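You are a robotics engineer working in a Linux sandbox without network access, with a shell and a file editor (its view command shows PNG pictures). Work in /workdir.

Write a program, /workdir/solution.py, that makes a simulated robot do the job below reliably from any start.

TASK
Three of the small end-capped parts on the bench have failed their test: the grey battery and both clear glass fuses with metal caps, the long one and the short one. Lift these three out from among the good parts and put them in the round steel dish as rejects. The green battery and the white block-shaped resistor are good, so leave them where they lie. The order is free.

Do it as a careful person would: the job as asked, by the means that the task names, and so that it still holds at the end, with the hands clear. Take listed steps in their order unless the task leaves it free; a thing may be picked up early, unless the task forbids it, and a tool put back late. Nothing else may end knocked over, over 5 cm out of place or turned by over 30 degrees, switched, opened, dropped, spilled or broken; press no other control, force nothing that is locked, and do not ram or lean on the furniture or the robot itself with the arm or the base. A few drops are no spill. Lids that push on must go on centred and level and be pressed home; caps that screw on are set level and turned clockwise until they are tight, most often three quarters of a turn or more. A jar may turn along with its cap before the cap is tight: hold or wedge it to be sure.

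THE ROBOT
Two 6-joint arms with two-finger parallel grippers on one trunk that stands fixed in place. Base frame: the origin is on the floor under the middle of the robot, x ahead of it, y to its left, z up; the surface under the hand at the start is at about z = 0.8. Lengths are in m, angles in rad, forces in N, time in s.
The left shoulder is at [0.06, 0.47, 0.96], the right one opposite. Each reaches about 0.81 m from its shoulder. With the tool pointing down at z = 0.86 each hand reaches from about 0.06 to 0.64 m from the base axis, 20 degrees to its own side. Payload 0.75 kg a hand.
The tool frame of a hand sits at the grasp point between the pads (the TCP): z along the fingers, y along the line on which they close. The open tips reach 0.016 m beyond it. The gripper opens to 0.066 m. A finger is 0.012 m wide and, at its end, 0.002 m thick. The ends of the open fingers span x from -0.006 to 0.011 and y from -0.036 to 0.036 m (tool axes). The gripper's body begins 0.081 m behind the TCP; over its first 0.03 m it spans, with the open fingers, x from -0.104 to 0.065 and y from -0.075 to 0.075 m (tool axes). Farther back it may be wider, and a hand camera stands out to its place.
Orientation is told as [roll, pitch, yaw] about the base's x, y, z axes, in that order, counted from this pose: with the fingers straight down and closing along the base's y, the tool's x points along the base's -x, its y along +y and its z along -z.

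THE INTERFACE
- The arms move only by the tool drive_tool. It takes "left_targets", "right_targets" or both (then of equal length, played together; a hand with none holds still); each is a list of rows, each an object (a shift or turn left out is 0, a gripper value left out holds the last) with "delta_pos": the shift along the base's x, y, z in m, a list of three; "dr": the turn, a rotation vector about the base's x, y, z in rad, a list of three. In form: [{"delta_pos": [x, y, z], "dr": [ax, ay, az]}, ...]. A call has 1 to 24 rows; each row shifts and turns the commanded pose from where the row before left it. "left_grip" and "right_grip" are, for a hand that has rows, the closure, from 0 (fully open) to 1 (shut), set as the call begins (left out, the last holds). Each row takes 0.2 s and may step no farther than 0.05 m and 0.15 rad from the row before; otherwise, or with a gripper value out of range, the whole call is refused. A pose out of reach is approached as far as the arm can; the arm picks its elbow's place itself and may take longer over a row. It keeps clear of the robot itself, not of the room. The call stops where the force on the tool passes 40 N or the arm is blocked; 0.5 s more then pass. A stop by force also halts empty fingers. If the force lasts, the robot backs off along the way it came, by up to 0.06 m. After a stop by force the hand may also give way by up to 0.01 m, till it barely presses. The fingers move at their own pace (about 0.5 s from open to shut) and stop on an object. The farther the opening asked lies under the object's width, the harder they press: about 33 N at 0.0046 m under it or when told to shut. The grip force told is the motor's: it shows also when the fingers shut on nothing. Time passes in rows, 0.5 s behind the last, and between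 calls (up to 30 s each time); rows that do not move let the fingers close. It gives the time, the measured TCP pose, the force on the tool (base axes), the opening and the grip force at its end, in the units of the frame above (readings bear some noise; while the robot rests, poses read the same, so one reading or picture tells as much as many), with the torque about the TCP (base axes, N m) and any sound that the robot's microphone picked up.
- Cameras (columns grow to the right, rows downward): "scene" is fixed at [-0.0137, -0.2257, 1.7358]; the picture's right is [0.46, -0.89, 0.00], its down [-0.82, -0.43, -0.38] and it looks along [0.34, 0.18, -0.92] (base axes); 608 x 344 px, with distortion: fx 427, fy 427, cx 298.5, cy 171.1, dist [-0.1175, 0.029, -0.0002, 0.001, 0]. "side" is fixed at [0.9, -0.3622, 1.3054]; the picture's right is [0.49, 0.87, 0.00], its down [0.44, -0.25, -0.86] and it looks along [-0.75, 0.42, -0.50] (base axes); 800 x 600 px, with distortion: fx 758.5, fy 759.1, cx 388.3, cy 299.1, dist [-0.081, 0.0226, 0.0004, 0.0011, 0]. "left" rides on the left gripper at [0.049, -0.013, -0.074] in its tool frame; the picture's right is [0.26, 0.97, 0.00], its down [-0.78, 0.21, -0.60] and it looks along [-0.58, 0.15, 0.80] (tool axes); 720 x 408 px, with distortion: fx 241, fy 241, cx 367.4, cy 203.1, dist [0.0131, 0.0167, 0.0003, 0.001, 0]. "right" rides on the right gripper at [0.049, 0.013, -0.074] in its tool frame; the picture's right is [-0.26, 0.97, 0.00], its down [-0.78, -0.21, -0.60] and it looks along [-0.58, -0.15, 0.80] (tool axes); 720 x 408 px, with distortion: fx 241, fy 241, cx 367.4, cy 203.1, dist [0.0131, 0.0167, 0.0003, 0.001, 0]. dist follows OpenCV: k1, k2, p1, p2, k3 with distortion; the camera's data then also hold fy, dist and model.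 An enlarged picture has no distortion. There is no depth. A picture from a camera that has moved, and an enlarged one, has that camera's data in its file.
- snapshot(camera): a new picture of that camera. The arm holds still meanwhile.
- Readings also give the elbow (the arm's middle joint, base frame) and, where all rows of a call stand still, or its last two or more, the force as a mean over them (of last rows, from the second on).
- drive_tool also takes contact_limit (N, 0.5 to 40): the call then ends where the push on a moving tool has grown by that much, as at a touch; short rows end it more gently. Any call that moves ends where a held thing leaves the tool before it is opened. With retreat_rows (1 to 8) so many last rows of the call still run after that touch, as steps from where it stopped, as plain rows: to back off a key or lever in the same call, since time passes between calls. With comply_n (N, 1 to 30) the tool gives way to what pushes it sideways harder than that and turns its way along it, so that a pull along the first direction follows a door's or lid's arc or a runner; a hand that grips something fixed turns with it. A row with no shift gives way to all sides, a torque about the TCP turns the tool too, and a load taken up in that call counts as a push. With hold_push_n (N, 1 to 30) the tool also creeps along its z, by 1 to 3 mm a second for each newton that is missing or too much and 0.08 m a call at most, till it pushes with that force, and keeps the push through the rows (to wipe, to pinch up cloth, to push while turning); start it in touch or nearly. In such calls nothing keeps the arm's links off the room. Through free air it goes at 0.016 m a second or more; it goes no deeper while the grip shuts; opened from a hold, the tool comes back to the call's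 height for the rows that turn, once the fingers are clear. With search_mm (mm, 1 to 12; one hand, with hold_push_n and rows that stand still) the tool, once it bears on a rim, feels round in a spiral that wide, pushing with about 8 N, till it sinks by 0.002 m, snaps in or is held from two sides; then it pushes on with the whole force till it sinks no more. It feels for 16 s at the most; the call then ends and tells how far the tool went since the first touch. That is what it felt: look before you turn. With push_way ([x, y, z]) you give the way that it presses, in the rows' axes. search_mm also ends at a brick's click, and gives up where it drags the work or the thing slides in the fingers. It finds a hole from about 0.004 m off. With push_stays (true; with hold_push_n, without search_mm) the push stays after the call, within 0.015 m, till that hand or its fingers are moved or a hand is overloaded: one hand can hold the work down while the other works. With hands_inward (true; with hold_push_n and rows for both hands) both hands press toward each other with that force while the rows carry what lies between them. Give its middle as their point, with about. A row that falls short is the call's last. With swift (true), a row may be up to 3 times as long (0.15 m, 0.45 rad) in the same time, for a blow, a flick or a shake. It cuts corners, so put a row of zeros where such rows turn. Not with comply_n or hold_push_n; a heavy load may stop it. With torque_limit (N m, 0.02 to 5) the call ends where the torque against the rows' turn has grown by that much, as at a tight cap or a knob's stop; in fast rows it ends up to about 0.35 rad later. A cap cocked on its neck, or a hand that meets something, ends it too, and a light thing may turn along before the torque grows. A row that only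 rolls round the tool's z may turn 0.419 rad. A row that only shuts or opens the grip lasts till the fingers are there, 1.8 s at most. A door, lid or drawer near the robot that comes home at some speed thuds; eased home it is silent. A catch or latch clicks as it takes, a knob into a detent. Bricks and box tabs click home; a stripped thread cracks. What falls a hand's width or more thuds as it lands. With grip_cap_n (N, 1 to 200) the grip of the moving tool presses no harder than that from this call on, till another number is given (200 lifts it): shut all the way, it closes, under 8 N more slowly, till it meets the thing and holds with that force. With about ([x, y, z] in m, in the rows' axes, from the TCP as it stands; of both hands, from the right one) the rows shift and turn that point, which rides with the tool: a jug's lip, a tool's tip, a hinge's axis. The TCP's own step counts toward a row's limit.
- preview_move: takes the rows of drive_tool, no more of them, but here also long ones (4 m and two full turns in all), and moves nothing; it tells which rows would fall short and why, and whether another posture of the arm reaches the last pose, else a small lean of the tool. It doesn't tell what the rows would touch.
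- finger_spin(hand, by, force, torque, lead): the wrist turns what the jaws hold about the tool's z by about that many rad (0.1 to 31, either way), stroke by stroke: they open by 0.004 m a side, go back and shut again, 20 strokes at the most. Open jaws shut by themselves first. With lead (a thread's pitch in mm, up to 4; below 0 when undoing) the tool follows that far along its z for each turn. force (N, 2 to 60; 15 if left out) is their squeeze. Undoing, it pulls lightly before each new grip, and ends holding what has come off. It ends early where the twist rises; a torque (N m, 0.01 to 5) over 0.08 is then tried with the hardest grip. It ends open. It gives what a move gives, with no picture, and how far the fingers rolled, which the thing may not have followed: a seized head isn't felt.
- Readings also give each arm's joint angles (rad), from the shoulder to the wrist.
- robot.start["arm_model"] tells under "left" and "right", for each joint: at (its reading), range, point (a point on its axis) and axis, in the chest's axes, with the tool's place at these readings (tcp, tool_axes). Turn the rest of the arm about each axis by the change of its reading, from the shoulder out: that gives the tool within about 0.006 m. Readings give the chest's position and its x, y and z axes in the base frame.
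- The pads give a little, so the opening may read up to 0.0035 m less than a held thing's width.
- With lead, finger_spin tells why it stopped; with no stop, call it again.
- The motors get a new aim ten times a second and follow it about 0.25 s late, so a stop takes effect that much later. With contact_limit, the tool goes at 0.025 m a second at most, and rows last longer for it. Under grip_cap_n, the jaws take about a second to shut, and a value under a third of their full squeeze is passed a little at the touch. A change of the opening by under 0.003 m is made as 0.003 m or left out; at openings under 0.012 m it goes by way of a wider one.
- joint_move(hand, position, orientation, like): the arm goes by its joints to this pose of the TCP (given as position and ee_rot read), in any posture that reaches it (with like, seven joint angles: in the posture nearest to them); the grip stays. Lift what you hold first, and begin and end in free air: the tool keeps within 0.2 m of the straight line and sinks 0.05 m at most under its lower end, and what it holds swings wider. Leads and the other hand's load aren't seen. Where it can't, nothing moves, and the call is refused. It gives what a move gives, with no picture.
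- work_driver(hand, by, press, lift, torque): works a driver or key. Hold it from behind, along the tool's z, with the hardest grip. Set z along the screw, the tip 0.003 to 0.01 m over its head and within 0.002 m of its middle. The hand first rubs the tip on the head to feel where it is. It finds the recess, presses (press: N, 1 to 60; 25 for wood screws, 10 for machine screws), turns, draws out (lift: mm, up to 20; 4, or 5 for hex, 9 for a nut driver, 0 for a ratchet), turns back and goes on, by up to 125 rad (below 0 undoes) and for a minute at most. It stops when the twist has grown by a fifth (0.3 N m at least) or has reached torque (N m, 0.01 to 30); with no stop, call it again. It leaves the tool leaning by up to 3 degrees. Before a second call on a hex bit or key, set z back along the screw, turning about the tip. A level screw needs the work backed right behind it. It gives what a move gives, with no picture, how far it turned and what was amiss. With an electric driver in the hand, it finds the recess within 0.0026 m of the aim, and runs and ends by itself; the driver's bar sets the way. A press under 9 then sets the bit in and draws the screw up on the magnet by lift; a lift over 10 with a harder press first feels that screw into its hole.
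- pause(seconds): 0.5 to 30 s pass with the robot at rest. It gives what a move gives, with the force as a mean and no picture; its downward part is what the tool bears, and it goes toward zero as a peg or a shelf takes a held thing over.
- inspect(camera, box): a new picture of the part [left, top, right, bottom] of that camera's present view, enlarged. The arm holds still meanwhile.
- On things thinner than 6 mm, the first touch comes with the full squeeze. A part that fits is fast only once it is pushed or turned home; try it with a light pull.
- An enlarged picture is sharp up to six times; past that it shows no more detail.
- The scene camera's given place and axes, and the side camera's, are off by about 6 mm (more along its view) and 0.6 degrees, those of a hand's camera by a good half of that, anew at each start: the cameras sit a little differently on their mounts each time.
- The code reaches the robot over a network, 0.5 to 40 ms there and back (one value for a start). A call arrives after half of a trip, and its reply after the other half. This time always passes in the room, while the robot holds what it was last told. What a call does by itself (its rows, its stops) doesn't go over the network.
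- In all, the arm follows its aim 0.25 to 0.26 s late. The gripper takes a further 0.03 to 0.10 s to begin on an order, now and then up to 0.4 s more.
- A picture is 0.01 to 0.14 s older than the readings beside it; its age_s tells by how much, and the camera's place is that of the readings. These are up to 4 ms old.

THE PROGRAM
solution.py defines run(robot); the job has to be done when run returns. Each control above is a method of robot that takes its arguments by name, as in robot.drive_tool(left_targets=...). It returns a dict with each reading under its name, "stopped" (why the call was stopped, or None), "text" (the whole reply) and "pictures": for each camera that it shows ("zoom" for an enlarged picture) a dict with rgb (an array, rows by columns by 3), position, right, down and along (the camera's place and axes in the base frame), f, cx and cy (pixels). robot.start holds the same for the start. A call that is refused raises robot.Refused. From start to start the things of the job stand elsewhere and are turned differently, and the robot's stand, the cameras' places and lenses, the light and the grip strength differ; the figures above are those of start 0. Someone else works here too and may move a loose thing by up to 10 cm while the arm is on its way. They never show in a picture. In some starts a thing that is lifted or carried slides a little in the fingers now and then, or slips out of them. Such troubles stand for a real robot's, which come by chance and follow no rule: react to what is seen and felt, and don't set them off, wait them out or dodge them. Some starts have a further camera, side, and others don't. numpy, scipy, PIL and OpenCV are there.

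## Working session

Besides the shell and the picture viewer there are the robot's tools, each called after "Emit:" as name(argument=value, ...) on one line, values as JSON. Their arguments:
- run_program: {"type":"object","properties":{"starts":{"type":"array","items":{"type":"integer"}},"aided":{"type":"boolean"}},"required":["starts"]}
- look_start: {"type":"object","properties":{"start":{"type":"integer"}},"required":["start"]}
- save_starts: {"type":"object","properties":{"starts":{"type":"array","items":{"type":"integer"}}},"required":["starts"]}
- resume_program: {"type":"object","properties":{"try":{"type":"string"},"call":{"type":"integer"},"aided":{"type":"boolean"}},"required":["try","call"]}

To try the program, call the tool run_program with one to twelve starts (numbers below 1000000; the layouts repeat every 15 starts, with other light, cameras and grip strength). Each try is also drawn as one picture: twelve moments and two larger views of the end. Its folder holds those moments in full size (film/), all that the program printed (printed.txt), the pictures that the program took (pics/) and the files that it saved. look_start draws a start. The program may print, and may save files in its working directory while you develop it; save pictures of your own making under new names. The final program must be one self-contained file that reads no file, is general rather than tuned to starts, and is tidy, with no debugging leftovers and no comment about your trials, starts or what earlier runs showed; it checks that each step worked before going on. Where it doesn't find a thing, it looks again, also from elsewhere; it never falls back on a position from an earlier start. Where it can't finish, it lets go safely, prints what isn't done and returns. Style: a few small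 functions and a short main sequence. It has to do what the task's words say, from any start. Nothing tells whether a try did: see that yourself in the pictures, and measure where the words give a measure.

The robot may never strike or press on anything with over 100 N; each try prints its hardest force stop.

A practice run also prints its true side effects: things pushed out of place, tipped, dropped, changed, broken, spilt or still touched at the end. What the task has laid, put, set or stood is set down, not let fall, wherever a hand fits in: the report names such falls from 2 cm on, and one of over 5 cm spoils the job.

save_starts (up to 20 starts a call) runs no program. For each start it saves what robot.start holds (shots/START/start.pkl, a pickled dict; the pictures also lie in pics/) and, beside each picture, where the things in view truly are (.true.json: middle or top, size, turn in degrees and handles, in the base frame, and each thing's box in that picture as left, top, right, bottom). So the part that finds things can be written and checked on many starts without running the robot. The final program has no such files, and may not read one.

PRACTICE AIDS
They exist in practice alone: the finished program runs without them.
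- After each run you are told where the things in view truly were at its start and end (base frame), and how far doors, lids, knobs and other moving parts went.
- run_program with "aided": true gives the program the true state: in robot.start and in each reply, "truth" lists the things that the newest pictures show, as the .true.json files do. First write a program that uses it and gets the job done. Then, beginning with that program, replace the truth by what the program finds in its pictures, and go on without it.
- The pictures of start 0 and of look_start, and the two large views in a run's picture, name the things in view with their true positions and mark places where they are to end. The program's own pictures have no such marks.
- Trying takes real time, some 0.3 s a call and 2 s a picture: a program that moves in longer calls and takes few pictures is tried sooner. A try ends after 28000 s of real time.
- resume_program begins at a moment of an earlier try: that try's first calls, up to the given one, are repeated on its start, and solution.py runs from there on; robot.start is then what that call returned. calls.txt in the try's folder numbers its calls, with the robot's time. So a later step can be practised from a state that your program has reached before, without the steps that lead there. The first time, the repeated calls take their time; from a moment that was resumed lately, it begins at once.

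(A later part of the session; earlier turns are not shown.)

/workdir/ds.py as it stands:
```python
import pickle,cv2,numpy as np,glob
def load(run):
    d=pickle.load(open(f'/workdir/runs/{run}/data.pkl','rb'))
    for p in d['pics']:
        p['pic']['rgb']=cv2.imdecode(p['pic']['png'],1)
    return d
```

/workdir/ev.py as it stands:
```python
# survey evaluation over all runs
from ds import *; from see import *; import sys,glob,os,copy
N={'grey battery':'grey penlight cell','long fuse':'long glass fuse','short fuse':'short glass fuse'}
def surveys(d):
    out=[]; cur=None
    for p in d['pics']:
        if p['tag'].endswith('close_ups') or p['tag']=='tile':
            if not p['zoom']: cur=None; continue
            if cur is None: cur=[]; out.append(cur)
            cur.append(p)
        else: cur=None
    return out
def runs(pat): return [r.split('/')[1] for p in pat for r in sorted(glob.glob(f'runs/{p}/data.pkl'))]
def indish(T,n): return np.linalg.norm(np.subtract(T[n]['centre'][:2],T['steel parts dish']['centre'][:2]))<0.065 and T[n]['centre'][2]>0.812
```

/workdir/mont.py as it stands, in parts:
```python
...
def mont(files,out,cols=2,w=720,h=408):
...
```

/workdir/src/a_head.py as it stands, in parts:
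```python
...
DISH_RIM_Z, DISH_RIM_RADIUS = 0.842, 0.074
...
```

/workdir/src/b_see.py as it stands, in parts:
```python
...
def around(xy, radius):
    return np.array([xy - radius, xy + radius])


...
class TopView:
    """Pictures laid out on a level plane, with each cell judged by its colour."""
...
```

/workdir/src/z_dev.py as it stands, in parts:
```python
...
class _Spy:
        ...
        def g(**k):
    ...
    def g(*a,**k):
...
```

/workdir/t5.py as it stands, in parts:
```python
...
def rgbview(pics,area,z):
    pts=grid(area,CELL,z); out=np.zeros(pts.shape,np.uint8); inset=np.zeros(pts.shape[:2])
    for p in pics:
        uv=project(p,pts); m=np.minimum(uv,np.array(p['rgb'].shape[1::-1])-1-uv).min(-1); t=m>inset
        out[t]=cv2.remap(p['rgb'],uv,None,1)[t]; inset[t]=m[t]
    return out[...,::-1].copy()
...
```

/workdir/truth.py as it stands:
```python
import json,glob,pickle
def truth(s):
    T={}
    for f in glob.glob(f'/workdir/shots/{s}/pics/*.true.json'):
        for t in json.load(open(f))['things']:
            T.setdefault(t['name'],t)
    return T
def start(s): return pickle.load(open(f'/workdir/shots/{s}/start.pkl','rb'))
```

Emit:
run_program(starts=[1,2,4,7,8,9], aided=true)

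```text
start 1: the program ran to its end; ended at 188 s after 233 calls; force stops 0; side effects: none; picture: runs/005_start1/film.png
truly, at the start (base frame, m): grey penlight cell middle [0.4, 0.386, 0.807], turned -177.0 degrees; steel parts dish middle [0.431, 0.056, 0.821], turned -47.0 degrees; long glass fuse middle [0.355, 0.283, 0.803], turned -118.0 degrees; short glass fuse middle [0.419, 0.274, 0.803], turned 83.0 degrees; green penlight cell middle [0.452, 0.236, 0.807], turned 87.0 degrees; cement power resistor middle [0.504, 0.416, 0.804], turned 40.0 degrees; red meter lead plug middle [0.656, -0.363, 0.84], turned -90.0 degrees; black meter lead plug middle [0.656, -0.337, 0.84], turned -90.0 degrees; red meter lead middle [0.67, -0.542, 0.806]; black meter lead middle [0.676, -0.544, 0.806]; black meter probe middle [0.696, -0.485, 0.806], turned -90.0 degrees; multimeter selector middle [0.71, -0.35, 0.838], turned to 0.0 degrees (shut 0.0, open 120.0); red meter probe middle [0.696, -0.54, 0.806], turned -90.0 degrees; red supply lead middle [0.661, 0.388, 0.814]; multimeter middle [0.72, -0.35, 0.817], turned -90.0 degrees; calculator plus key middle [0.591, -0.159, 0.816], slid to -0.0 (shut 0.0, open 0.002)
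truly, at the end (base frame, m): grey penlight cell middle [0.449, 0.069, 0.821], turned 132.0 degrees; steel parts dish middle [0.43, 0.055, 0.821], turned -47.0 degrees; long glass fuse middle [0.407, 0.03, 0.817], turned -53.0 degrees; short glass fuse middle [0.408, 0.07, 0.817], turned 129.0 degrees; green penlight cell middle [0.452, 0.236, 0.807], turned 87.0 degrees; cement power resistor middle [0.504, 0.416, 0.804], turned 40.0 degrees
truly, parts that move: multimeter selector turns from 0 (shut) to 120 (open) degrees: 0 at the start, 0 to 0 on the way, 0 at the end; calculator plus key slides from 0 (shut) to 2 (open) mm: -0 at the start, -0 to -0 on the way, -0 at the end; calculator minus key slides from 0 (shut) to 2 (open) mm: -0 at the start, -0 to -0 on the way, -0 at the end; pen click button slides from 0 (shut) to 6 (open) mm: -0 at the start, -0 to -0 on the way, -0 at the end; supply output switch turns from -10 (shut) to 10 (open) degrees: 10 at the start, 10 to 10 on the way, 10 at the end; red lead clip jaw turns from 0 (shut) to 21 (open) degrees: -0 at the start, -0 to -0 on the way, -0 at the end; black lead clip jaw turns from 0 (shut) to 21 (open) degrees: -0 at the start, -0 to -0 on the way, -0 at the end; calculator clear key slides from 0 (shut) to 2 (open) mm: -0 at the start, -0 to -0 on the way, -0 at the end
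Looking again: the long fuse is not where it was seen.
The grey battery and both fuses lie in the dish.

start 2: the program ran to its end; ended at 202 s after 244 calls; force stops 0; side effects: none; picture: runs/005_start2/film.png
truly, at the start (base frame, m): grey penlight cell middle [0.262, 0.284, 0.807], turned 78.0 degrees; steel parts dish middle [0.353, -0.029, 0.821], turned -75.0 degrees; long glass fuse middle [0.252, 0.381, 0.803], turned 78.0 degrees; short glass fuse middle [0.364, 0.128, 0.803], turned -148.0 degrees; green penlight cell middle [0.334, 0.258, 0.807], turned 83.0 degrees; cement power resistor middle [0.377, 0.423, 0.804], turned -93.0 degrees; pen click button middle [0.491, 0.101, 0.804], slid to -0.0 (shut 0.0, open 0.006); calculator clear key middle [0.491, -0.091, 0.816], slid to -0.0 (shut 0.0, open 0.002); calculator zero key middle [0.491, -0.114, 0.816], slid to -0.0 (shut 0.0, open 0.002); calculator one key middle [0.514, -0.091, 0.816], slid to -0.0 (shut 0.0, open 0.002); calculator equals key middle [0.491, -0.137, 0.816], slid to -0.0 (shut 0.0, open 0.002); calculator two key middle [0.514, -0.114, 0.816], slid to -0.0 (shut 0.0, open 0.002); calculator four key middle [0.536, -0.091, 0.816], slid to -0.0 (shut 0.0, open 0.002); calculator plus key middle [0.491, -0.16, 0.816], slid to -0.0 (shut 0.0, open 0.002); calculator three key middle [0.514, -0.137, 0.816], slid to -0.0 (shut 0.0, open 0.002); calculator five key middle [0.536, -0.114, 0.816], slid to -0.0 (shut 0.0, open 0.002)
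truly, at the end (base frame, m): grey penlight cell middle [0.376, -0.015, 0.821], turned 127.0 degrees; steel parts dish middle [0.355, -0.028, 0.821], turned -75.0 degrees; long glass fuse middle [0.329, -0.043, 0.817], turned 122.0 degrees; short glass fuse middle [0.341, -0.002, 0.817], turned 126.0 degrees; green penlight cell middle [0.334, 0.258, 0.807], turned 83.0 degrees; cement power resistor middle [0.377, 0.423, 0.804], turned -93.0 degrees; red meter lead middle [0.57, -0.542, 0.806]; black meter lead middle [0.576, -0.544, 0.806]; pliers middle [0.58, 0.762, 0.808], turned -10.0 degrees; red meter probe middle [0.596, -0.54, 0.806], turned -90.0 degrees; red supply lead middle [0.561, 0.388, 0.814]; red meter lead plug middle [0.556, -0.363, 0.84], turned -90.0 degrees; black meter probe middle [0.596, -0.485, 0.806], turned -90.0 degrees; black meter lead plug middle [0.556, -0.337, 0.84], turned -90.0 degrees
truly, parts that move: pen click button slides from 0 (shut) to 6 (open) mm: -0 at the start, -0 to -0 on the way, -0 at the end; calculator clear key slides from 0 (shut) to 2 (open) mm: -0 at the start, -0 to -0 on the way, -0 at the end; calculator zero key slides from 0 (shut) to 2 (open) mm: -0 at the start, -0 to -0 on the way, -0 at the end; calculator one key slides from 0 (shut) to 2 (open) mm: -0 at the start, -0 to -0 on the way, -0 at the end; calculator equals key slides from 0 (shut) to 2 (open) mm: -0 at the start, -0 to -0 on the way, -0 at the end; calculator two key slides from 0 (shut) to 2 (open) mm: -0 at the start, -0 to -0 on the way, -0 at the end; calculator four key slides from 0 (shut) to 2 (open) mm: -0 at the start, -0 to -0 on the way, -0 at the end; calculator plus key slides from 0 (shut) to 2 (open) mm: -0 at the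 start, -0 to -0 on the way, -0 at the end
Looking again: the short fuse is not where it was seen.
The grey battery and both fuses lie in the dish.

start 4: the program ran to its end; ended at 421 s after 536 calls; force stops 2, the hardest at 40 N; side effects: none; picture: runs/005_start4/film.png
truly, at the start (base frame, m): grey penlight cell middle [0.447, 0.267, 0.807], turned 168.0 degrees; steel parts dish middle [0.342, -0.093, 0.821], turned -66.0 degrees; long glass fuse middle [0.37, 0.216, 0.803], turned -84.0 degrees; short glass fuse middle [0.379, 0.128, 0.803], turned -101.0 degrees; green penlight cell middle [0.29, 0.13, 0.807], turned 77.0 degrees; cement power resistor middle [0.393, 0.323, 0.804], turned -160.0 degrees; calculator clear key middle [0.541, -0.091, 0.816], slid to -0.0 (shut 0.0, open 0.002); calculator zero key middle [0.541, -0.114, 0.816], slid to -0.0 (shut 0.0, open 0.002); calculator equals key middle [0.541, -0.137, 0.816], slid to -0.0 (shut 0.0, open 0.002); calculator plus key middle [0.541, -0.16, 0.816], slid to -0.0 (shut 0.0, open 0.002); calculator one key middle [0.564, -0.091, 0.816], slid to -0.0 (shut 0.0, open 0.002); red supply lead middle [0.611, 0.388, 0.814]; calculator two key middle [0.564, -0.114, 0.816], slid to -0.0 (shut 0.0, open 0.002); calculator three key middle [0.564, -0.137, 0.816], slid to -0.0 (shut 0.0, open 0.002); calculator minus key middle [0.564, -0.16, 0.816], slid to -0.0 (shut 0.0, open 0.002); calculator four key middle [0.586, -0.091, 0.816], slid to -0.0 (shut 0.0, open 0.002)
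truly, at the end (base frame, m): grey penlight cell middle [0.332, -0.07, 0.821], turned 124.0 degrees; steel parts dish middle [0.357, -0.045, 0.821], turned -49.0 degrees; long glass fuse middle [0.383, -0.056, 0.817], turned -65.0 degrees; short glass fuse middle [0.357, -0.016, 0.817], turned -53.0 degrees; green penlight cell middle [0.29, 0.13, 0.807], turned 77.0 degrees; cement power resistor middle [0.393, 0.323, 0.804], turned -160.0 degrees; red meter lead middle [0.619, -0.542, 0.806]; black meter lead middle [0.626, -0.544, 0.806]; pliers middle [0.63, 0.762, 0.808], turned -10.0 degrees; red meter probe middle [0.646, -0.54, 0.806], turned -90.0 degrees; red meter lead plug middle [0.606, -0.363, 0.84], turned -90.0 degrees
truly, parts that move: calculator clear key slides from 0 (shut) to 2 (open) mm: -0 at the start, -0 to -0 on the way, -0 at the end; calculator zero key slides from 0 (shut) to 2 (open) mm: -0 at the start, -0 to -0 on the way, -0 at the end; calculator equals key slides from 0 (shut) to 2 (open) mm: -0 at the start, -0 to -0 on the way, -0 at the end; calculator plus key slides from 0 (shut) to 2 (open) mm: -0 at the start, -0 to -0 on the way, -0 at the end; calculator one key slides from 0 (shut) to 2 (open) mm: -0 at the start, -0 to -0 on the way, -0 at the end; calculator two key slides from 0 (shut) to 2 (open) mm: -0 at the start, -0 to -0 on the way, -0 at the end; calculator three key slides from 0 (shut) to 2 (open) mm: -0 at the start, -0 to -0 on the way, -0 at the end; calculator minus key slides from 0 (shut) to 2 (open) mm: -0 at the start, -0 to -0 on the way, -0 at the end
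Looking again: left arm: stopped in row 1 (left hand): the force on the tool passed its limit at 40 N (the readings are from after the stop); the commanded pose is now the measured one.
Looking again: the dish is not where it was seen.
Looking again: the dish is not where it was seen.
Looking again: the dish is not where it was seen.
Looking again: left arm: stopped in row 1 (left hand): the force on the tool passed its limit at 40 N (the readings are from after the stop); the commanded pose is now the measured one.
Looking again: the dish is not where it was seen.
The grey battery and both fuses lie in the dish.

start 7: the program ran to its end; ended at 180 s after 217 calls; force stops 0; side effects: none; picture: runs/005_start7/film.png
truly, at the start (base frame, m): grey penlight cell middle [0.337, -0.02, 0.807], turned -1.0 degrees; steel parts dish middle [0.323, -0.299, 0.821], turned 149.0 degrees; long glass fuse middle [0.269, -0.066, 0.803], turned 17.0 degrees; short glass fuse middle [0.436, -0.131, 0.803], turned -141.0 degrees; green penlight cell middle [0.478, 0.046, 0.807], turned -154.0 degrees; cement power resistor middle [0.414, 0.138, 0.804], turned 138.0 degrees; calculator clear key middle [0.541, -0.091, 0.816], slid to -0.0 (shut 0.0, open 0.002); calculator zero key middle [0.541, -0.114, 0.816], slid to -0.0 (shut 0.0, open 0.002); pen click button middle [0.541, 0.101, 0.804], slid to -0.0 (shut 0.0, open 0.006); black meter lead plug middle [0.606, -0.337, 0.84], turned -90.0 degrees; red meter lead plug middle [0.606, -0.363, 0.84], turned -90.0 degrees; calculator equals key middle [0.541, -0.137, 0.816], slid to -0.0 (shut 0.0, open 0.002); calculator one key middle [0.564, -0.091, 0.816], slid to -0.0 (shut 0.0, open 0.002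); calculator two key middle [0.564, -0.114, 0.816], slid to -0.0 (shut 0.0, open 0.002); calculator plus key middle [0.541, -0.16, 0.816], slid to -0.0 (shut 0.0, open 0.002); calculator three key middle [0.564, -0.137, 0.816], slid to -0.0 (shut 0.0, open 0.002)
truly, at the end (base frame, m): grey penlight cell middle [0.334, -0.326, 0.821], turned 22.0 degrees; steel parts dish middle [0.325, -0.302, 0.821], turned 149.0 degrees; long glass fuse middle [0.316, -0.281, 0.817], turned 32.0 degrees; short glass fuse middle [0.35, -0.294, 0.817], turned -154.0 degrees; green penlight cell middle [0.478, 0.046, 0.807], turned -154.0 degrees; cement power resistor middle [0.414, 0.138, 0.804], turned 138.0 degrees; red meter lead middle [0.619, -0.542, 0.806]; black meter lead middle [0.626, -0.544, 0.806]; pliers middle [0.63, 0.762, 0.808], turned -10.0 degrees; red meter lead plug middle [0.606, -0.363, 0.84], turned -90.0 degrees
truly, parts that move: calculator clear key slides from 0 (shut) to 2 (open) mm: -0 at the start, -0 to -0 on the way, -0 at the end; calculator zero key slides from 0 (shut) to 2 (open) mm: -0 at the start, -0 to -0 on the way, -0 at the end; pen click button slides from 0 (shut) to 6 (open) mm: -0 at the start, -0 to -0 on the way, -0 at the end; calculator equals key slides from 0 (shut) to 2 (open) mm: -0 at the start, -0 to -0 on the way, -0 at the end; calculator one key slides from 0 (shut) to 2 (open) mm: -0 at the start, -0 to -0 on the way, -0 at the end; calculator two key slides from 0 (shut) to 2 (open) mm: -0 at the start, -0 to -0 on the way, -0 at the end; calculator plus key slides from 0 (shut) to 2 (open) mm: -0 at the start, -0 to -0 on the way, -0 at the end; calculator three key slides from 0 (shut) to 2 (open) mm: -0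 at the start, -0 to -0 on the way, -0 at the end
Looking again: the grey battery is not where it was seen.
The grey battery and both fuses lie in the dish.

start 8: the program ran to its end; ended at 146 s after 187 calls; force stops 0; side effects: none; picture: runs/005_start8/film.png
truly, at the start (base frame, m): grey penlight cell middle [0.343, -0.03, 0.807], turned -96.0 degrees; steel parts dish middle [0.328, -0.35, 0.821], turned -19.0 degrees; long glass fuse middle [0.329, -0.231, 0.803], turned 2.0 degrees; short glass fuse middle [0.382, -0.205, 0.803], turned 115.0 degrees; green penlight cell middle [0.491, -0.041, 0.807], turned 59.0 degrees; cement power resistor middle [0.267, -0.046, 0.804], turned -113.0 degrees; pen click button middle [0.541, 0.051, 0.804], slid to -0.0 (shut 0.0, open 0.006); red meter lead plug middle [0.606, -0.413, 0.84], turned -90.0 degrees; calculator clear key middle [0.541, -0.14, 0.816], slid to -0.0 (shut 0.0, open 0.002); black meter lead plug middle [0.606, -0.387, 0.84], turned -90.0 degrees; calculator zero key middle [0.541, -0.163, 0.816], slid to -0.0 (shut 0.0, open 0.002); calculator one key middle [0.564, -0.14, 0.816], slid to -0.0 (shut 0.0, open 0.002); calculator equals key middle [0.541, -0.186, 0.816], slid to -0.0 (shut 0.0, open 0.002); calculator two key middle [0.564, -0.163, 0.816], slid to -0.0 (shut 0.0, open 0.002); calculator plus key middle [0.541, -0.209, 0.816], slid to -0.0 (shut 0.0, open 0.002); calculator three key middle [0.564, -0.186, 0.816], slid to -0.0 (shut 0.0, open 0.002)
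truly, at the end (base frame, m): grey penlight cell middle [0.337, -0.376, 0.821], turned -162.0 degrees; steel parts dish middle [0.328, -0.35, 0.821], turned -19.0 degrees; long glass fuse middle [0.313, -0.326, 0.817], turned 29.0 degrees; short glass fuse middle [0.354, -0.331, 0.817], turned 24.0 degrees; green penlight cell middle [0.491, -0.041, 0.807], turned 59.0 degrees; cement power resistor middle [0.267, -0.046, 0.804], turned -113.0 degrees; red meter lead middle [0.62, -0.592, 0.806]; black meter lead middle [0.626, -0.594, 0.806]; pliers middle [0.63, 0.712, 0.808], turned -10.0 degrees; red meter lead plug middle [0.606, -0.413, 0.84], turned -90.0 degrees; black meter lead plug middle [0.606, -0.387, 0.84], turned -90.0 degrees; red meter probe middle [0.646, -0.59, 0.806], turned -90.0 degrees; black meter probe middle [0.646, -0.535, 0.806], turned -90.0 degrees
truly, parts that move: pen click button slides from 0 (shut) to 6 (open) mm: -0 at the start, -0 to -0 on the way, -0 at the end; calculator clear key slides from 0 (shut) to 2 (open) mm: -0 at the start, -0 to -0 on the way, -0 at the end; calculator zero key slides from 0 (shut) to 2 (open) mm: -0 at the start, -0 to -0 on the way, -0 at the end; calculator one key slides from 0 (shut) to 2 (open) mm: -0 at the start, -0 to -0 on the way, -0 at the end; calculator equals key slides from 0 (shut) to 2 (open) mm: -0 at the start, -0 to -0 on the way, -0 at the end; calculator two key slides from 0 (shut) to 2 (open) mm: -0 at the start, -0 to -0 on the way, -0 at the end; calculator plus key slides from 0 (shut) to 2 (open) mm: -0 at the start, -0 to -0 on the way, -0 at the end; calculator three key slides from 0 (shut) to 2 (open) mm: -0 at the start, -0 to -0 on the way, -0 at the end
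The grey battery and both fuses lie in the dish.

start 9: the program ran to its end; ended at 159 s after 194 calls; force stops 0; side effects: none; picture: runs/005_start9/film.png
truly, at the start (base frame, m): grey penlight cell middle [0.47, -0.025, 0.807], turned 82.0 degrees; steel parts dish middle [0.423, -0.308, 0.821], turned -6.0 degrees; long glass fuse middle [0.42, -0.095, 0.803], turned -100.0 degrees; short glass fuse middle [0.486, -0.203, 0.803], turned 67.0 degrees; green penlight cell middle [0.405, 0.008, 0.807], turned 176.0 degrees; cement power resistor middle [0.318, -0.011, 0.804], turned -141.0 degrees; pen click button middle [0.541, 0.101, 0.804], slid to -0.0 (shut 0.0, open 0.006); red meter lead plug middle [0.606, -0.363, 0.84], turned -90.0 degrees; black meter lead plug middle [0.606, -0.337, 0.84], turned -90.0 degrees; calculator clear key middle [0.541, -0.091, 0.816], slid to -0.0 (shut 0.0, open 0.002); calculator zero key middle [0.541, -0.114, 0.816], slid to -0.0 (shut 0.0, open 0.002); calculator one key middle [0.564, -0.091, 0.816], slid to -0.0 (shut 0.0, open 0.002); ballpoint pen middle [0.608, 0.116, 0.811], turned -167.0 degrees; red lead alligator clip middle [0.588, 0.173, 0.803], turned -104.0 degrees; calculator equals key middle [0.541, -0.137, 0.816], slid to -0.0 (shut 0.0, open 0.002); calculator two key middle [0.564, -0.114, 0.816], slid to -0.0 (shut 0.0, open 0.002)
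truly, at the end (base frame, m): grey penlight cell middle [0.411, -0.292, 0.821], turned 28.0 degrees; steel parts dish middle [0.423, -0.309, 0.821], turned -7.0 degrees; long glass fuse middle [0.417, -0.333, 0.817], turned -159.0 degrees; short glass fuse middle [0.448, -0.299, 0.817], turned 24.0 degrees; green penlight cell middle [0.405, 0.008, 0.807], turned 176.0 degrees; cement power resistor middle [0.318, -0.011, 0.804], turned -141.0 degrees; red meter lead middle [0.619, -0.542, 0.806]; black meter lead middle [0.626, -0.544, 0.806]; pliers middle [0.63, 0.762, 0.808], turned -10.0 degrees; red meter probe middle [0.646, -0.54, 0.806], turned -90.0 degrees; red meter lead plug middle [0.606, -0.363, 0.84], turned -90.0 degrees; black meter probe middle [0.646, -0.485, 0.806], turned -90.0 degrees
truly, parts that move: pen click button slides from 0 (shut) to 6 (open) mm: -0 at the start, -0 to -0 on the way, -0 at the end; calculator clear key slides from 0 (shut) to 2 (open) mm: -0 at the start, -0 to -0 on the way, -0 at the end; calculator zero key slides from 0 (shut) to 2 (open) mm: -0 at the start, -0 to -0 on the way, -0 at the end; calculator one key slides from 0 (shut) to 2 (open) mm: -0 at the start, -0 to -0 on the way, -0 at the end; calculator equals key slides from 0 (shut) to 2 (open) mm: -0 at the start, -0 to -0 on the way, -0 at the end; calculator two key slides from 0 (shut) to 2 (open) mm: -0 at the start, -0 to -0 on the way, -0 at the end; multimeter selector turns from 0 (shut) to 120 (open) degrees: 0 at the start, 0 to 0 on the way, 0 at the end; calculator plus key slides from 0 (shut) to 2 (open) mm: -0 at the start, -0 to -0 on the way, -0 at the end
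The grey battery and both fuses lie in the dish.
```

```bash
cd /workdir && for s in 1 2 7; do echo == $s; grep -B7 MISHAP runs/005_start$s/log.txt | grep -E "TRUTH|MISHAP|find_part|line_up . d" | cut -c1-130; done; echo == 4; grep -E "TRUTH steel|MISHAP|find_dish|carry_to|spot_in|stopped" runs/005_start4/log.txt | cut -c1-190 | head -48
```

```text
== 1
  74.8  #90 pick_up/line_up l d [-1.2, -0.9, -2.8] [0.3531, 0.2808, 0.8517] [0.007, 0.002, -1.985] F [2.9, -0.9, 6.0] op 0.0232 0.
  74.8 * sight_from_hand/find_part long fuse xy [0.294, 0.3308] yaw 90 score 0.37
  77.0  #92 pick_up/line_up l d [-56.4, 47.2, -9.1] [0.2927, 0.3271, 0.8359] [-0.021, 0.014, -1.576] F [9.5, -6.7, -4.0] op 0.0232
  77.8  #93 pick_up/line_up l d [1.3, -0.3, -3.9] [0.2936, 0.3281, 0.8328] [-0.001, -0.002, -1.566] F [9.9, -6.5, -3.9] op 0.0232 
  77.8 * sight_from_hand/find_part long fuse xy [0.317, 0.361] yaw 72 score 0.00
  77.8 ! MISHAP the long fuse is not where it was seen
== 2
 135.7       TRUTH short glass fuse [0.407, 0.063, 0.803] -148.0 126
 137.2  #157 pick_up/line_up l d [5.9, 30.0, -38.1] [0.3759, 0.1432, 0.8533] [-0.005, 0.0, 0.523] F [2.1, -2.6, 4.8] op 0.023 0.0 
 137.9  #158 pick_up/line_up l d [0.6, 2.2, -2.3] [0.3759, 0.146, 0.8503] [-0.003, 0.0, 0.525] F [1.3, -2.4, 4.8] op 0.023 0.0  
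 137.9 * sight_from_hand/find_part short fuse xy [0.318, 0.1348] yaw 0 score 0.00
 137.9 ! MISHAP the short fuse is not where it was seen
== 7
  25.6       TRUTH grey penlight cell [0.317, 0.037, 0.807] -21.0 6
  26.7  #29 pick_up/line_up r d [6.5, 9.6, -26.7] [0.3429, -0.0244, 0.863] [-0.006, 0.003, 0.0] F [-12.1, -19.6, 0.2] op 0.0325 0.
  27.4  #30 pick_up/line_up r d [1.5, 3.2, -3.0] [0.3462, -0.0206, 0.861] [0.003, -0.005, 0.0] F [-4.4, -7.9, 3.3] op 0.0325 0.1  
  27.4 * sight_from_hand/find_part grey battery xy [0.336, 0.036] yaw 66 score 0.07
  27.4 ! MISHAP the grey battery is not where it was seen
== 4
   0.0       TRUTH steel parts dish [0.342, -0.093, 0.821] -66.0 0
   9.8 * survey/find_dish xy [0.3408, -0.0816] yaw 0 score 0.82
   9.8 * move_part/spot_in_dish grey battery [-0.0236, -0.0116] tip [0.2984, 0.6091, 1.0389]
  48.6  #59 carry_over_dish/carry_to l d [-137.4, -349.7, -4.8] [0.3179, -0.089, 0.8838] [-0.033, -0.253, -1.093] F [-12.9, 27.7, -3.2] op 0.013 17.8  
  48.6 * carry_over_dish/find_dish xy [0.3324, -0.1068] yaw 0 score 0.40
  49.6  #61 carry_over_dish/carry_to l d [-9.4, -28.3, 0.4] [0.3083, -0.1168, 0.8834] [-0.014, -0.311, -1.133] F [-12.4, 29.8, -1.7] op 0.013 17.9  
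  49.6 * carry_over_dish/find_dish xy [0.3312, -0.108] yaw 0 score 0.40
  60.9  #74 set_down/rise_to l d [-0.2, 0.9, 5.5] [0.3065, -0.1176, 0.8883] [0.002, -0.297, -1.175] F [-9.4, 23.8, -5.2] op 0.0281 0.1 stopped in row 1 (left hand): the force on the tool pas
  60.9 ! MISHAP left arm: stopped in row 1 (left hand): the force on the tool passed its limit at 40 N (the readings are from after the stop); the commanded pose is now the measured one
  66.0 * survey/find_dish xy [0.3408, -0.0816] yaw 0 score 0.82
  66.0 * move_part/spot_in_dish long fuse [0.026, 0.0148] tip [0.3003, 0.6041, 1.0512]
  97.3  #117 carry_over_dish/carry_to l d [-0.2, -272.5, 9.7] [0.3673, -0.0678, 0.8974] [0.042, -0.239, -1.105] F [-15.8, 29.0, -3.6] op 0.0048 21.2  
  98.0  #118 carry_over_dish/carry_to l d [-0.4, 0.5, -17.5] [0.3663, -0.0688, 0.8802] [0.016, -0.217, -1.098] F [-15.9, 25.6, -2.8] op 0.0048 21.7  
  98.0 * carry_over_dish/find_dish xy [0.3404, -0.1044] yaw 0 score 0.20
  98.0 * carry_over_dish/find_dish xy [0.344, -0.0888] yaw 0 score 0.40
  99.2  #121 carry_over_dish/carry_to l d [3.5, -5.2, 0.3] [0.3699, -0.0735, 0.8761] [0.005, -0.248, -1.101] F [7.6, -13.3, 4.1] op 0.0048 21.3  
  99.2 * carry_over_dish/find_dish xy [0.3436, -0.1092] yaw 0 score 0.18
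  99.2 * carry_over_dish/find_dish xy [0.34, -0.084] yaw 0 score 0.39
 100.5  #124 carry_over_dish/carry_to l d [-3.9, 3.9, 3.9] [0.3676, -0.0679, 0.8744] [0.007, -0.216, -1.103] F [-9.5, 16.1, -4.0] op 0.0048 20.8  
 101.3  #125 carry_over_dish/carry_to l d [-1.6, -1.7, 5.6] [0.3657, -0.0695, 0.8796] [0.01, -0.217, -1.105] F [-2.2, 4.9, -1.1] op 0.0048 20.8  
 101.3 * carry_over_dish/find_dish xy [0.3412, -0.1036] yaw 0 score 0.19
 101.3 * carry_over_dish/find_dish xy [0.3432, -0.0888] yaw 0 score 0.41
 102.6  #128 carry_over_dish/carry_to l d [3.3, -4.5, 0.9] [0.3687, -0.0743, 0.876] [0.019, -0.246, -1.108] F [9.8, -14.6, 0.4] op 0.0048 21.5  
 102.6 * carry_over_dish/find_dish xy [0.3412, -0.1028] yaw 0 score 0.18
 102.6 * carry_over_dish/find_dish xy [0.34, -0.0848] yaw 0 score 0.37
 103.7  #131 carry_over_dish/carry_to l d [-2.7, 4.0, 4.1] [0.3658, -0.071, 0.8741] [0.014, -0.225, -1.106] F [7.3, -13.2, -2.7] op 0.0048 20.7  
 104.5  #132 carry_over_dish/carry_to l d [0.2, 0.7, 6.0] [0.364, -0.069, 0.8736] [0.011, -0.211, -1.105] F [3.5, -5.8, -6.1] op 0.0048 20.5  
 105.2  #133 carry_over_dish/carry_to l d [2.0, -1.3, 6.5] [0.3654, -0.0703, 0.8794] [0.003, -0.222, -1.103] F [-1.4, 4.1, -6.7] op 0.0048 20.8  
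 105.2 * carry_over_dish/find_dish xy [0.3404, -0.1036] yaw 0 score 0.19
 105.2 * carry_over_dish/find_dish xy [0.344, -0.0888] yaw 0 score 0.40
 105.2 ! MISHAP the dish is not where it was seen
 109.0  #136 clear_hands/carry_to l d [-1.5, 275.1, -13.8] [0.3654, 0.2009, 0.8857] [-0.016, -0.033, -1.358] F [14.0, -12.0, -2.6] op 0.0048 20.9  
 109.7  #137 clear_hands/carry_to l d [0.2, 3.2, -9.7] [0.3671, 0.205, 0.883] [0.009, -0.016, -1.358] F [10.0, -6.8, 1.5] op 0.0048 20.5  
 110.4  #138 clear_hands/carry_to l d [-1.5, -0.9, -7.0] [0.3663, 0.2041, 0.8825] [0.011, -0.015, -1.363] F [-0.1, 1.7, 3.3] op 0.0048 20.8  
 111.1  #139 clear_hands/carry_to l d [-0.7, -0.0, -6.5] [0.364, 0.2047, 0.8758] [0.002, 0.004, -1.363] F [-8.9, 7.8, 1.2] op 0.0048 20.9  
 126.5 * survey/find_dish xy [0.3408, -0.0816] yaw 0 score 0.82
 126.5 * move_part/spot_in_dish long fuse [0.026, 0.0148] tip [0.3004, 0.6047, 1.0519]
 158.6  #196 carry_over_dish/carry_to l d [1.2, -271.3, 10.3] [0.3679, -0.0679, 0.8971] [0.04, -0.239, -1.106] F [-14.8, 29.1, -4.6] op 0.005 17.2  
 159.3  #197 carry_over_dish/carry_to l d [-1.0, 0.6, -17.2] [0.3659, -0.0697, 0.8818] [0.012, -0.216, -1.098] F [-10.6, 17.0, 1.4] op 0.005 17.5  
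 159.3 * carry_over_dish/find_dish xy [0.3404, -0.1076] yaw 0 score 0.19
 159.3 * carry_over_dish/find_dish xy [0.344, -0.0888] yaw 0 score 0.39
 160.5  #200 carry_over_dish/carry_to l d [3.9, -4.3, -1.3] [0.3706, -0.0746, 0.8788] [0.01, -0.251, -1.094] F [6.8, -11.7, 6.6] op 0.005 17.6  
 160.5 * carry_over_dish/find_dish xy [0.3452, -0.11] yaw 0 score 0.18
 160.5 * carry_over_dish/find_dish xy [0.34, -0.084] yaw 0 score 0.39
 161.7  #203 carry_over_dish/carry_to l d [-4.6, 5.0, 1.2] [0.367, -0.0683, 0.8693] [0.01, -0.214, -1.103] F [-1.4, 2.1, -2.8] op 0.005 17.0  
 162.4  #204 carry_over_dish/carry_to l d [-1.0, -1.3, 10.7] [0.3655, -0.0667, 0.8718] [0.01, -0.204, -1.108] F [0.7, 1.9, -3.8] op 0.005 17.3  
 163.2  #205 carry_over_dish/carry_to l d [0.5, -2.9, 8.2] [0.3654, -0.0687, 0.8726] [0.01, -0.213, -1.11] F [-0.7, 1.3, -7.0] op 0.005 17.2  
 163.9  #206 carry_over_dish/carry_to l d [0.6, -0.9, 7.4] [0.3668, -0.0716, 0.883] [0.012, -0.228, -1.101] F [-4.5, 10.4, -7.5] op 0.005 16.8  
```

```bash
cd /workdir && grep -E "TRUTH steel|MISHAP|stopped" runs/005_start4/log.txt | cut -c1-170 | tail -12; sed -n '/#62 /,/#75 /p' runs/005_start4/log.txt | cut -c1-150; grep -n "TRUTH long" runs/005_start1/log.txt | head -3; grep -B3 -A3 "TRUTH steel" runs/005_start4/log.txt | tail -8 | cut -c1-150
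cat > t8.py <<'E'
from ev import *; from mont import mont; from t5 import rgbview,g
ims=[]
for run,k in [('005_start4',0),('005_start4',2),('005_start9',1)]:
    d=load(run); Q=[p for p in d['pics'] if 'carry_over_dish' in p['tag'] and p['cam']!='scene']; p=Q[k]
    c=np.array(p['truth']['steel parts dish']['centre'][:2]); v=TopView([p['pic']],around(c,0.12),DISH_RIM_Z)
    ims+=[p['pic']['rgb'][...,::-1].copy(),rgbview([p['pic']],around(c,0.12),DISH_RIM_Z),g(v.mat),g(v.blueness+0.4)]
mont(ims,'v/m.png',4,400,300)
E
python3 t8.py
```

```text
   0.0       TRUTH steel parts dish [0.342, -0.093, 0.821] -66.0 0
  60.9  #74 set_down/rise_to l d [-0.2, 0.9, 5.5] [0.3065, -0.1176, 0.8883] [0.002, -0.297, -1.175] F [-9.4, 23.8, -5.2] op 0.0281 0.1 stopped in row 1 (left hand): the f
  60.9 ! MISHAP left arm: stopped in row 1 (left hand): the force on the tool passed its limit at 40 N (the readings are from after the stop); the commanded pose is now t
 105.2 ! MISHAP the dish is not where it was seen
 166.3 ! MISHAP the dish is not where it was seen
 230.2 ! MISHAP the dish is not where it was seen
 305.2  #386 clear_hands/park l d [-39.1, 682.1, 140.7] [0.344, -0.0722, 0.9007] [0.0, -0.187, -1.091] F [-13.9, 26.2, -5.9] op 0.0191 0.0 stopped in row 1 (left hand): t
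 305.2 ! MISHAP left arm: stopped in row 1 (left hand): the force on the tool passed its limit at 40 N (the readings are from after the stop); the commanded pose is now t
 344.6 ! MISHAP the dish is not where it was seen
 344.6       TRUTH steel parts dish [0.357, -0.045, 0.821] -49.0 0
3:   0.0       TRUTH long glass fuse [0.355, 0.283, 0.803] -118.0 0
93:  72.8       TRUTH long glass fuse [0.327, 0.202, 0.803] -108.0 1
137: 108.2       TRUTH long glass fuse [0.324, 0.204, 0.803] -110.0 58
--
 344.6 * carry_over_dish/find_dish xy [0.3452, -0.11] yaw 0 score 0.20
 344.6 ! MISHAP the dish is not where it was seen
 344.6       TRUTH grey penlight cell [0.333, -0.07, 0.821] 124.0 9
 344.6       TRUTH steel parts dish [0.357, -0.045, 0.821] -49.0 0
 344.6       TRUTH long glass fuse [0.363, 0.209, 0.867] -85.0 132
 344.6       TRUTH short glass fuse [0.357, -0.016, 0.817] -53.0 70
 348.3  #439 clear_hands/carry_to l d [-6.0, 288.5, 6.6] [0.3582, 0.1985, 0.8814] [-0.023, 0.003, -1.366] F [13.5, -11.4, -4.1] op 0.0048 20.9  
```

View /workdir/v/m.png

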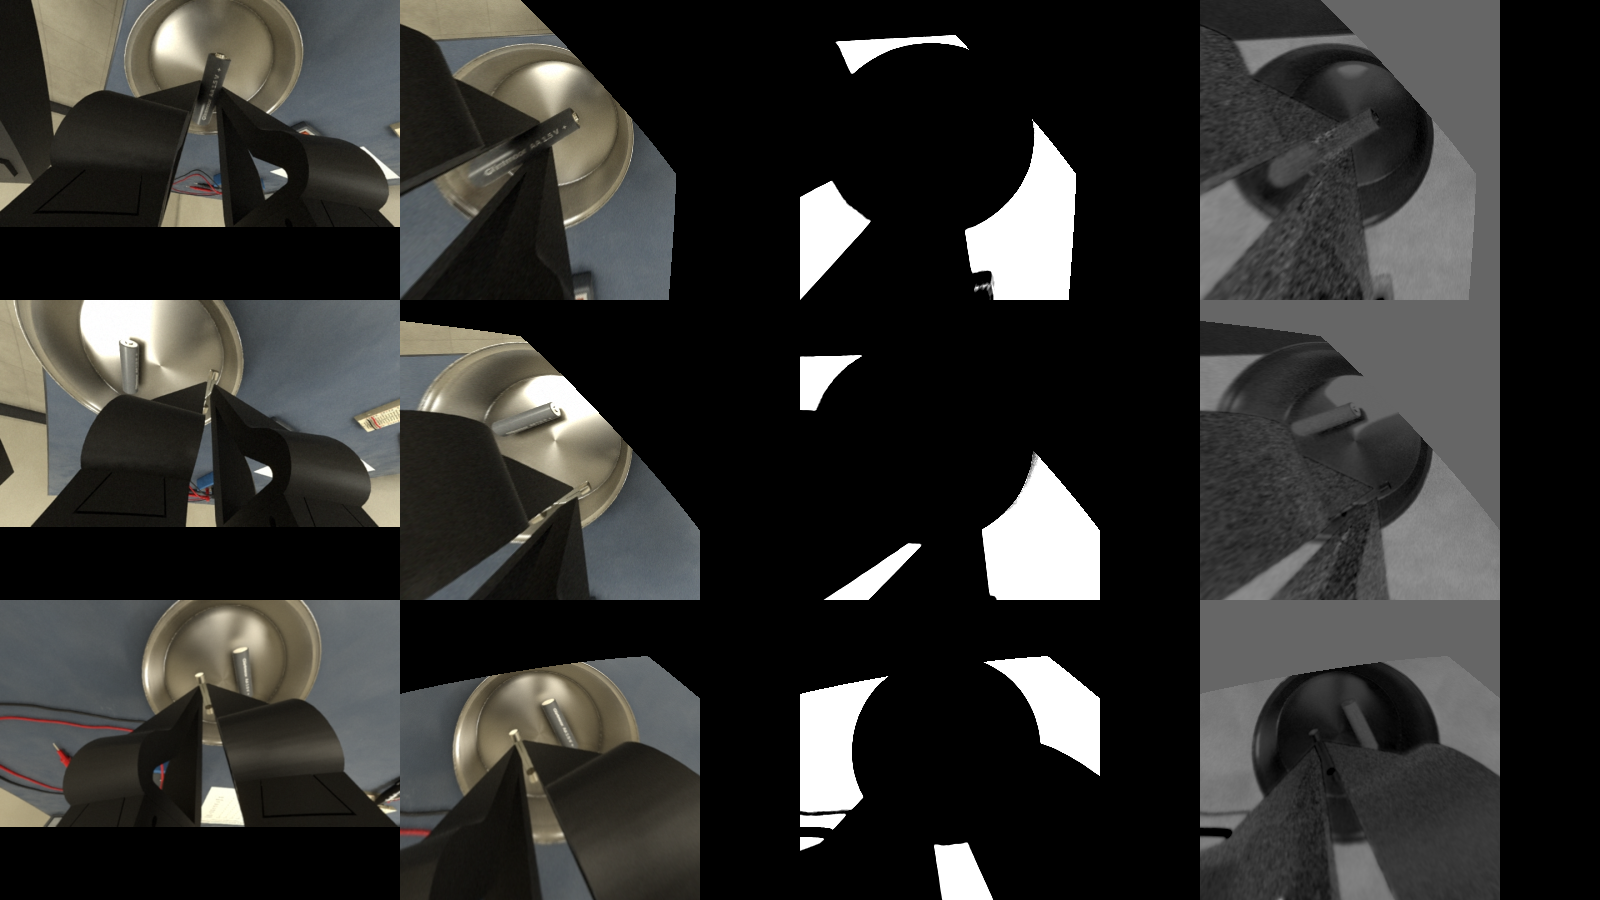

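```bash
cd /workdir && L=runs/005_start4/log.txt; grep "TRUTH grey" $L | tail -3; grep "TRUTH short" $L | tail -3; grep -E "#(6[3-9]|7[0-6]|38[2-8]|43[0-9]|440) " $L | cut -c1-165; grep -E "^ *(74|386|439)\b" runs/005_start4/calls.txt | cut -c1-300; python3 - <<'E'
from truth import *
s=start(0); import json; print(json.dumps(s['arm_model']['left']))
E
```

```text
  55.4       TRUTH grey penlight cell [0.313, -0.109, 0.826] 107.0 3
  56.3       TRUTH grey penlight cell [0.32, -0.107, 0.821] 107.0 63
 344.6       TRUTH grey penlight cell [0.333, -0.07, 0.821] 124.0 9
 294.1       TRUTH short glass fuse [0.351, -0.066, 0.823] -68.0 81
 295.1       TRUTH short glass fuse [0.351, -0.065, 0.819] -68.0 82
 344.6       TRUTH short glass fuse [0.357, -0.016, 0.817] -53.0 70
  51.0  #63 move_part/set_down l d [-1.2, -1.7, -33.0] [0.3082, -0.122, 0.8568] [-0.002, -0.328, -1.173] F [1.1, -3.2, 5.5] op 0.013 18.0  
  51.7  #64 move_part/set_down l d [-1.1, 3.5, -6.4] [0.3071, -0.1177, 0.8417] [0.004, -0.314, -1.175] F [10.0, -22.1, 4.4] op 0.0133 18.0  
  52.4  #65 set_down/touch_down l d [0.0, -0.4, -3.0] [0.307, -0.1175, 0.8398] [0.005, -0.314, -1.175] F [5.1, -9.7, 3.9] op 0.013 17.7  
  53.2  #66 set_down/touch_down l d [0.1, -0.5, -3.0] [0.3077, -0.1184, 0.8377] [-0.002, -0.323, -1.173] F [4.1, -7.8, 4.7] op 0.013 17.6  
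  54.0  #67 set_down/touch_down l d [-0.3, -0.1, -3.0] [0.3073, -0.1179, 0.8377] [-0.004, -0.321, -1.173] F [-10.4, 25.5, 0.6] op 0.013 17.5  
  54.7  #68 set_down/touch_down l d [-0.1, -0.3, -3.0] [0.3074, -0.118, 0.8376] [-0.002, -0.321, -1.173] F [2.6, -4.2, 6.3] op 0.013 17.5  
  55.4  #69 set_down/touch_down l d [-0.1, -0.3, -3.0] [0.3072, -0.1181, 0.8374] [0.004, -0.318, -1.174] F [-12.8, 30.1, 4.0] op 0.013 17.7  
  56.3  #70 touch_down/ease_off l d [0.0, 0.0, 10.7] [0.3066, -0.1172, 0.8407] [0.004, -0.307, -1.175] F [-12.3, 30.5, -0.2] op 0.013 17.5  
  57.2  #71 set_down/open_to l d [0.0, 0.0, 0.0] [0.3065, -0.1182, 0.8409] [0.002, -0.313, -1.175] F [4.4, -11.6, 3.7] op 0.0281 0.2  
  58.9  #72 set_down/rise_to l d [0.0, 0.0, 55.6] [0.3059, -0.1172, 0.8833] [0.002, -0.292, -1.174] F [-7.8, 18.4, -5.4] op 0.0281 0.1  
  59.9  #73 set_down/rise_to l d [0.6, -1.0, 13.2] [0.3067, -0.1191, 0.891] [0.002, -0.302, -1.175] F [12.0, -30.1, 1.5] op 0.0281 0.1  
  60.9  #74 set_down/rise_to l d [-0.2, 0.9, 5.5] [0.3065, -0.1176, 0.8883] [0.002, -0.297, -1.175] F [-9.4, 23.8, -5.2] op 0.0281 0.1 stopped in row 1 (left hand): 
  61.6  #75 park/rise_to l d [0.0, 0.0, 8.2] [0.3062, -0.1174, 0.8956] [0.002, -0.297, -1.175] F [-10.2, 25.0, -5.5] op 0.0281 0.0  
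  66.0  #76 clear_hands/park l d [-2.5, 728.6, 157.5] [0.3039, 0.6042, 1.0673] [-0.005, -0.024, -0.002] F [-9.9, -5.6, -9.1] op 0.0281 0.0  
 302.4  #382 set_down/rise_to l d [0.6, -1.1, 10.0] [0.345, -0.0735, 0.9039] [0.004, -0.181, -1.093] F [-11.3, 22.5, -5.9] op 0.0191 0.1  
 303.1  #383 set_down/rise_to l d [-0.8, 1.1, -7.4] [0.3441, -0.0721, 0.8877] [0.004, -0.166, -1.093] F [15.2, -28.6, 0.8] op 0.0191 0.2  
 303.8  #384 set_down/rise_to l d [0.1, -0.3, 8.8] [0.3441, -0.072, 0.8875] [0.004, -0.168, -1.093] F [6.6, -12.5, -5.4] op 0.0191 0.0  
 304.5  #385 set_down/rise_to l d [0.1, -0.4, 9.0] [0.3442, -0.073, 0.897] [0.002, -0.178, -1.092] F [17.2, -33.6, 2.4] op 0.0191 0.1  
 305.2  #386 clear_hands/park l d [-39.1, 682.1, 140.7] [0.344, -0.0722, 0.9007] [0.0, -0.187, -1.091] F [-13.9, 26.2, -5.9] op 0.0191 0.0 stopped in row 1 (left han
 309.3  #387 clear_hands/park l d [-40.0, 683.2, 153.3] [0.3037, 0.6063, 1.0633] [-0.004, -0.021, -0.005] F [-9.7, -5.1, -8.0] op 0.0191 0.1  
 342.1  #431 carry_over_dish/carry_to l d [-5.3, 1.1, -0.3] [0.3702, -0.0862, 0.8811] [0.009, -0.306, -1.094] F [-4.3, 8.5, 1.3] op 0.0048 20.8  
 343.4  #434 carry_over_dish/carry_to l d [-3.2, -0.6, 0.2] [0.367, -0.0867, 0.8806] [0.007, -0.3, -1.098] F [-10.0, 17.4, -0.7] op 0.0048 20.9  
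 344.6  #437 carry_over_dish/carry_to l d [0.0, 0.6, 0.6] [0.3663, -0.0864, 0.8798] [0.009, -0.297, -1.103] F [6.4, -11.8, 4.0] op 0.0048 20.7  
 348.3  #439 clear_hands/carry_to l d [-6.0, 288.5, 6.6] [0.3582, 0.1985, 0.8814] [-0.023, 0.003, -1.366] F [13.5, -11.4, -4.1] op 0.0048 20.9  
 349.1  #440 clear_hands/carry_to l d [-0.4, 4.2, -5.4] [0.3572, 0.2049, 0.876] [-0.006, 0.007, -1.365] F [13.6, -12.6, -3.5] op 0.0048 21.2  
74 60.9 s drive_tool
386 305.2 s drive_tool
439 348.3 s drive_tool
{"at": [0.93934, 0.46059, 0.0, 1.02887, -0.00035, 1.66557, 0.93654], "range": [[-3.05433, 3.05433], [-1.81514, 1.22173], [0.0, 0.0], [0.03491, 3.10669], [-3.05433, 3.05433], [-1.8326, 2.19911], [-3.05433, 3.05433]], "point": [[0.06, 0.47, -0.0481], [0.06, 0.47, 0.0], [0.06, 0.47, 0.0], [0.1702, 0.3193, 0.2423], [0.2879, 0.1584, 0.2585], [0.3467, 0.078, 0.2666], [0.3459, 0.0791, 0.1619]], "axis": [[0.0, 0.0, -1.0], [0.8072, 0.5903, 0.0], [0.0, 0.0, 0.0], [0.8072, 0.5903, 0.0], [-0.5884, 0.8045, -0.0812], [0.8072, 0.5903, 0.0003], [0.0076, -0.011, 0.9999]], "slides": [false, false, false, false, false, false, false], "tcp": [0.3453, 0.0801, 0.0669], "tool_axes": [[-1.0, 0.0019, 0.0069], [0.002, 0.9999, 0.011], [-0.0069, 0.011, -0.9999]]}
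```

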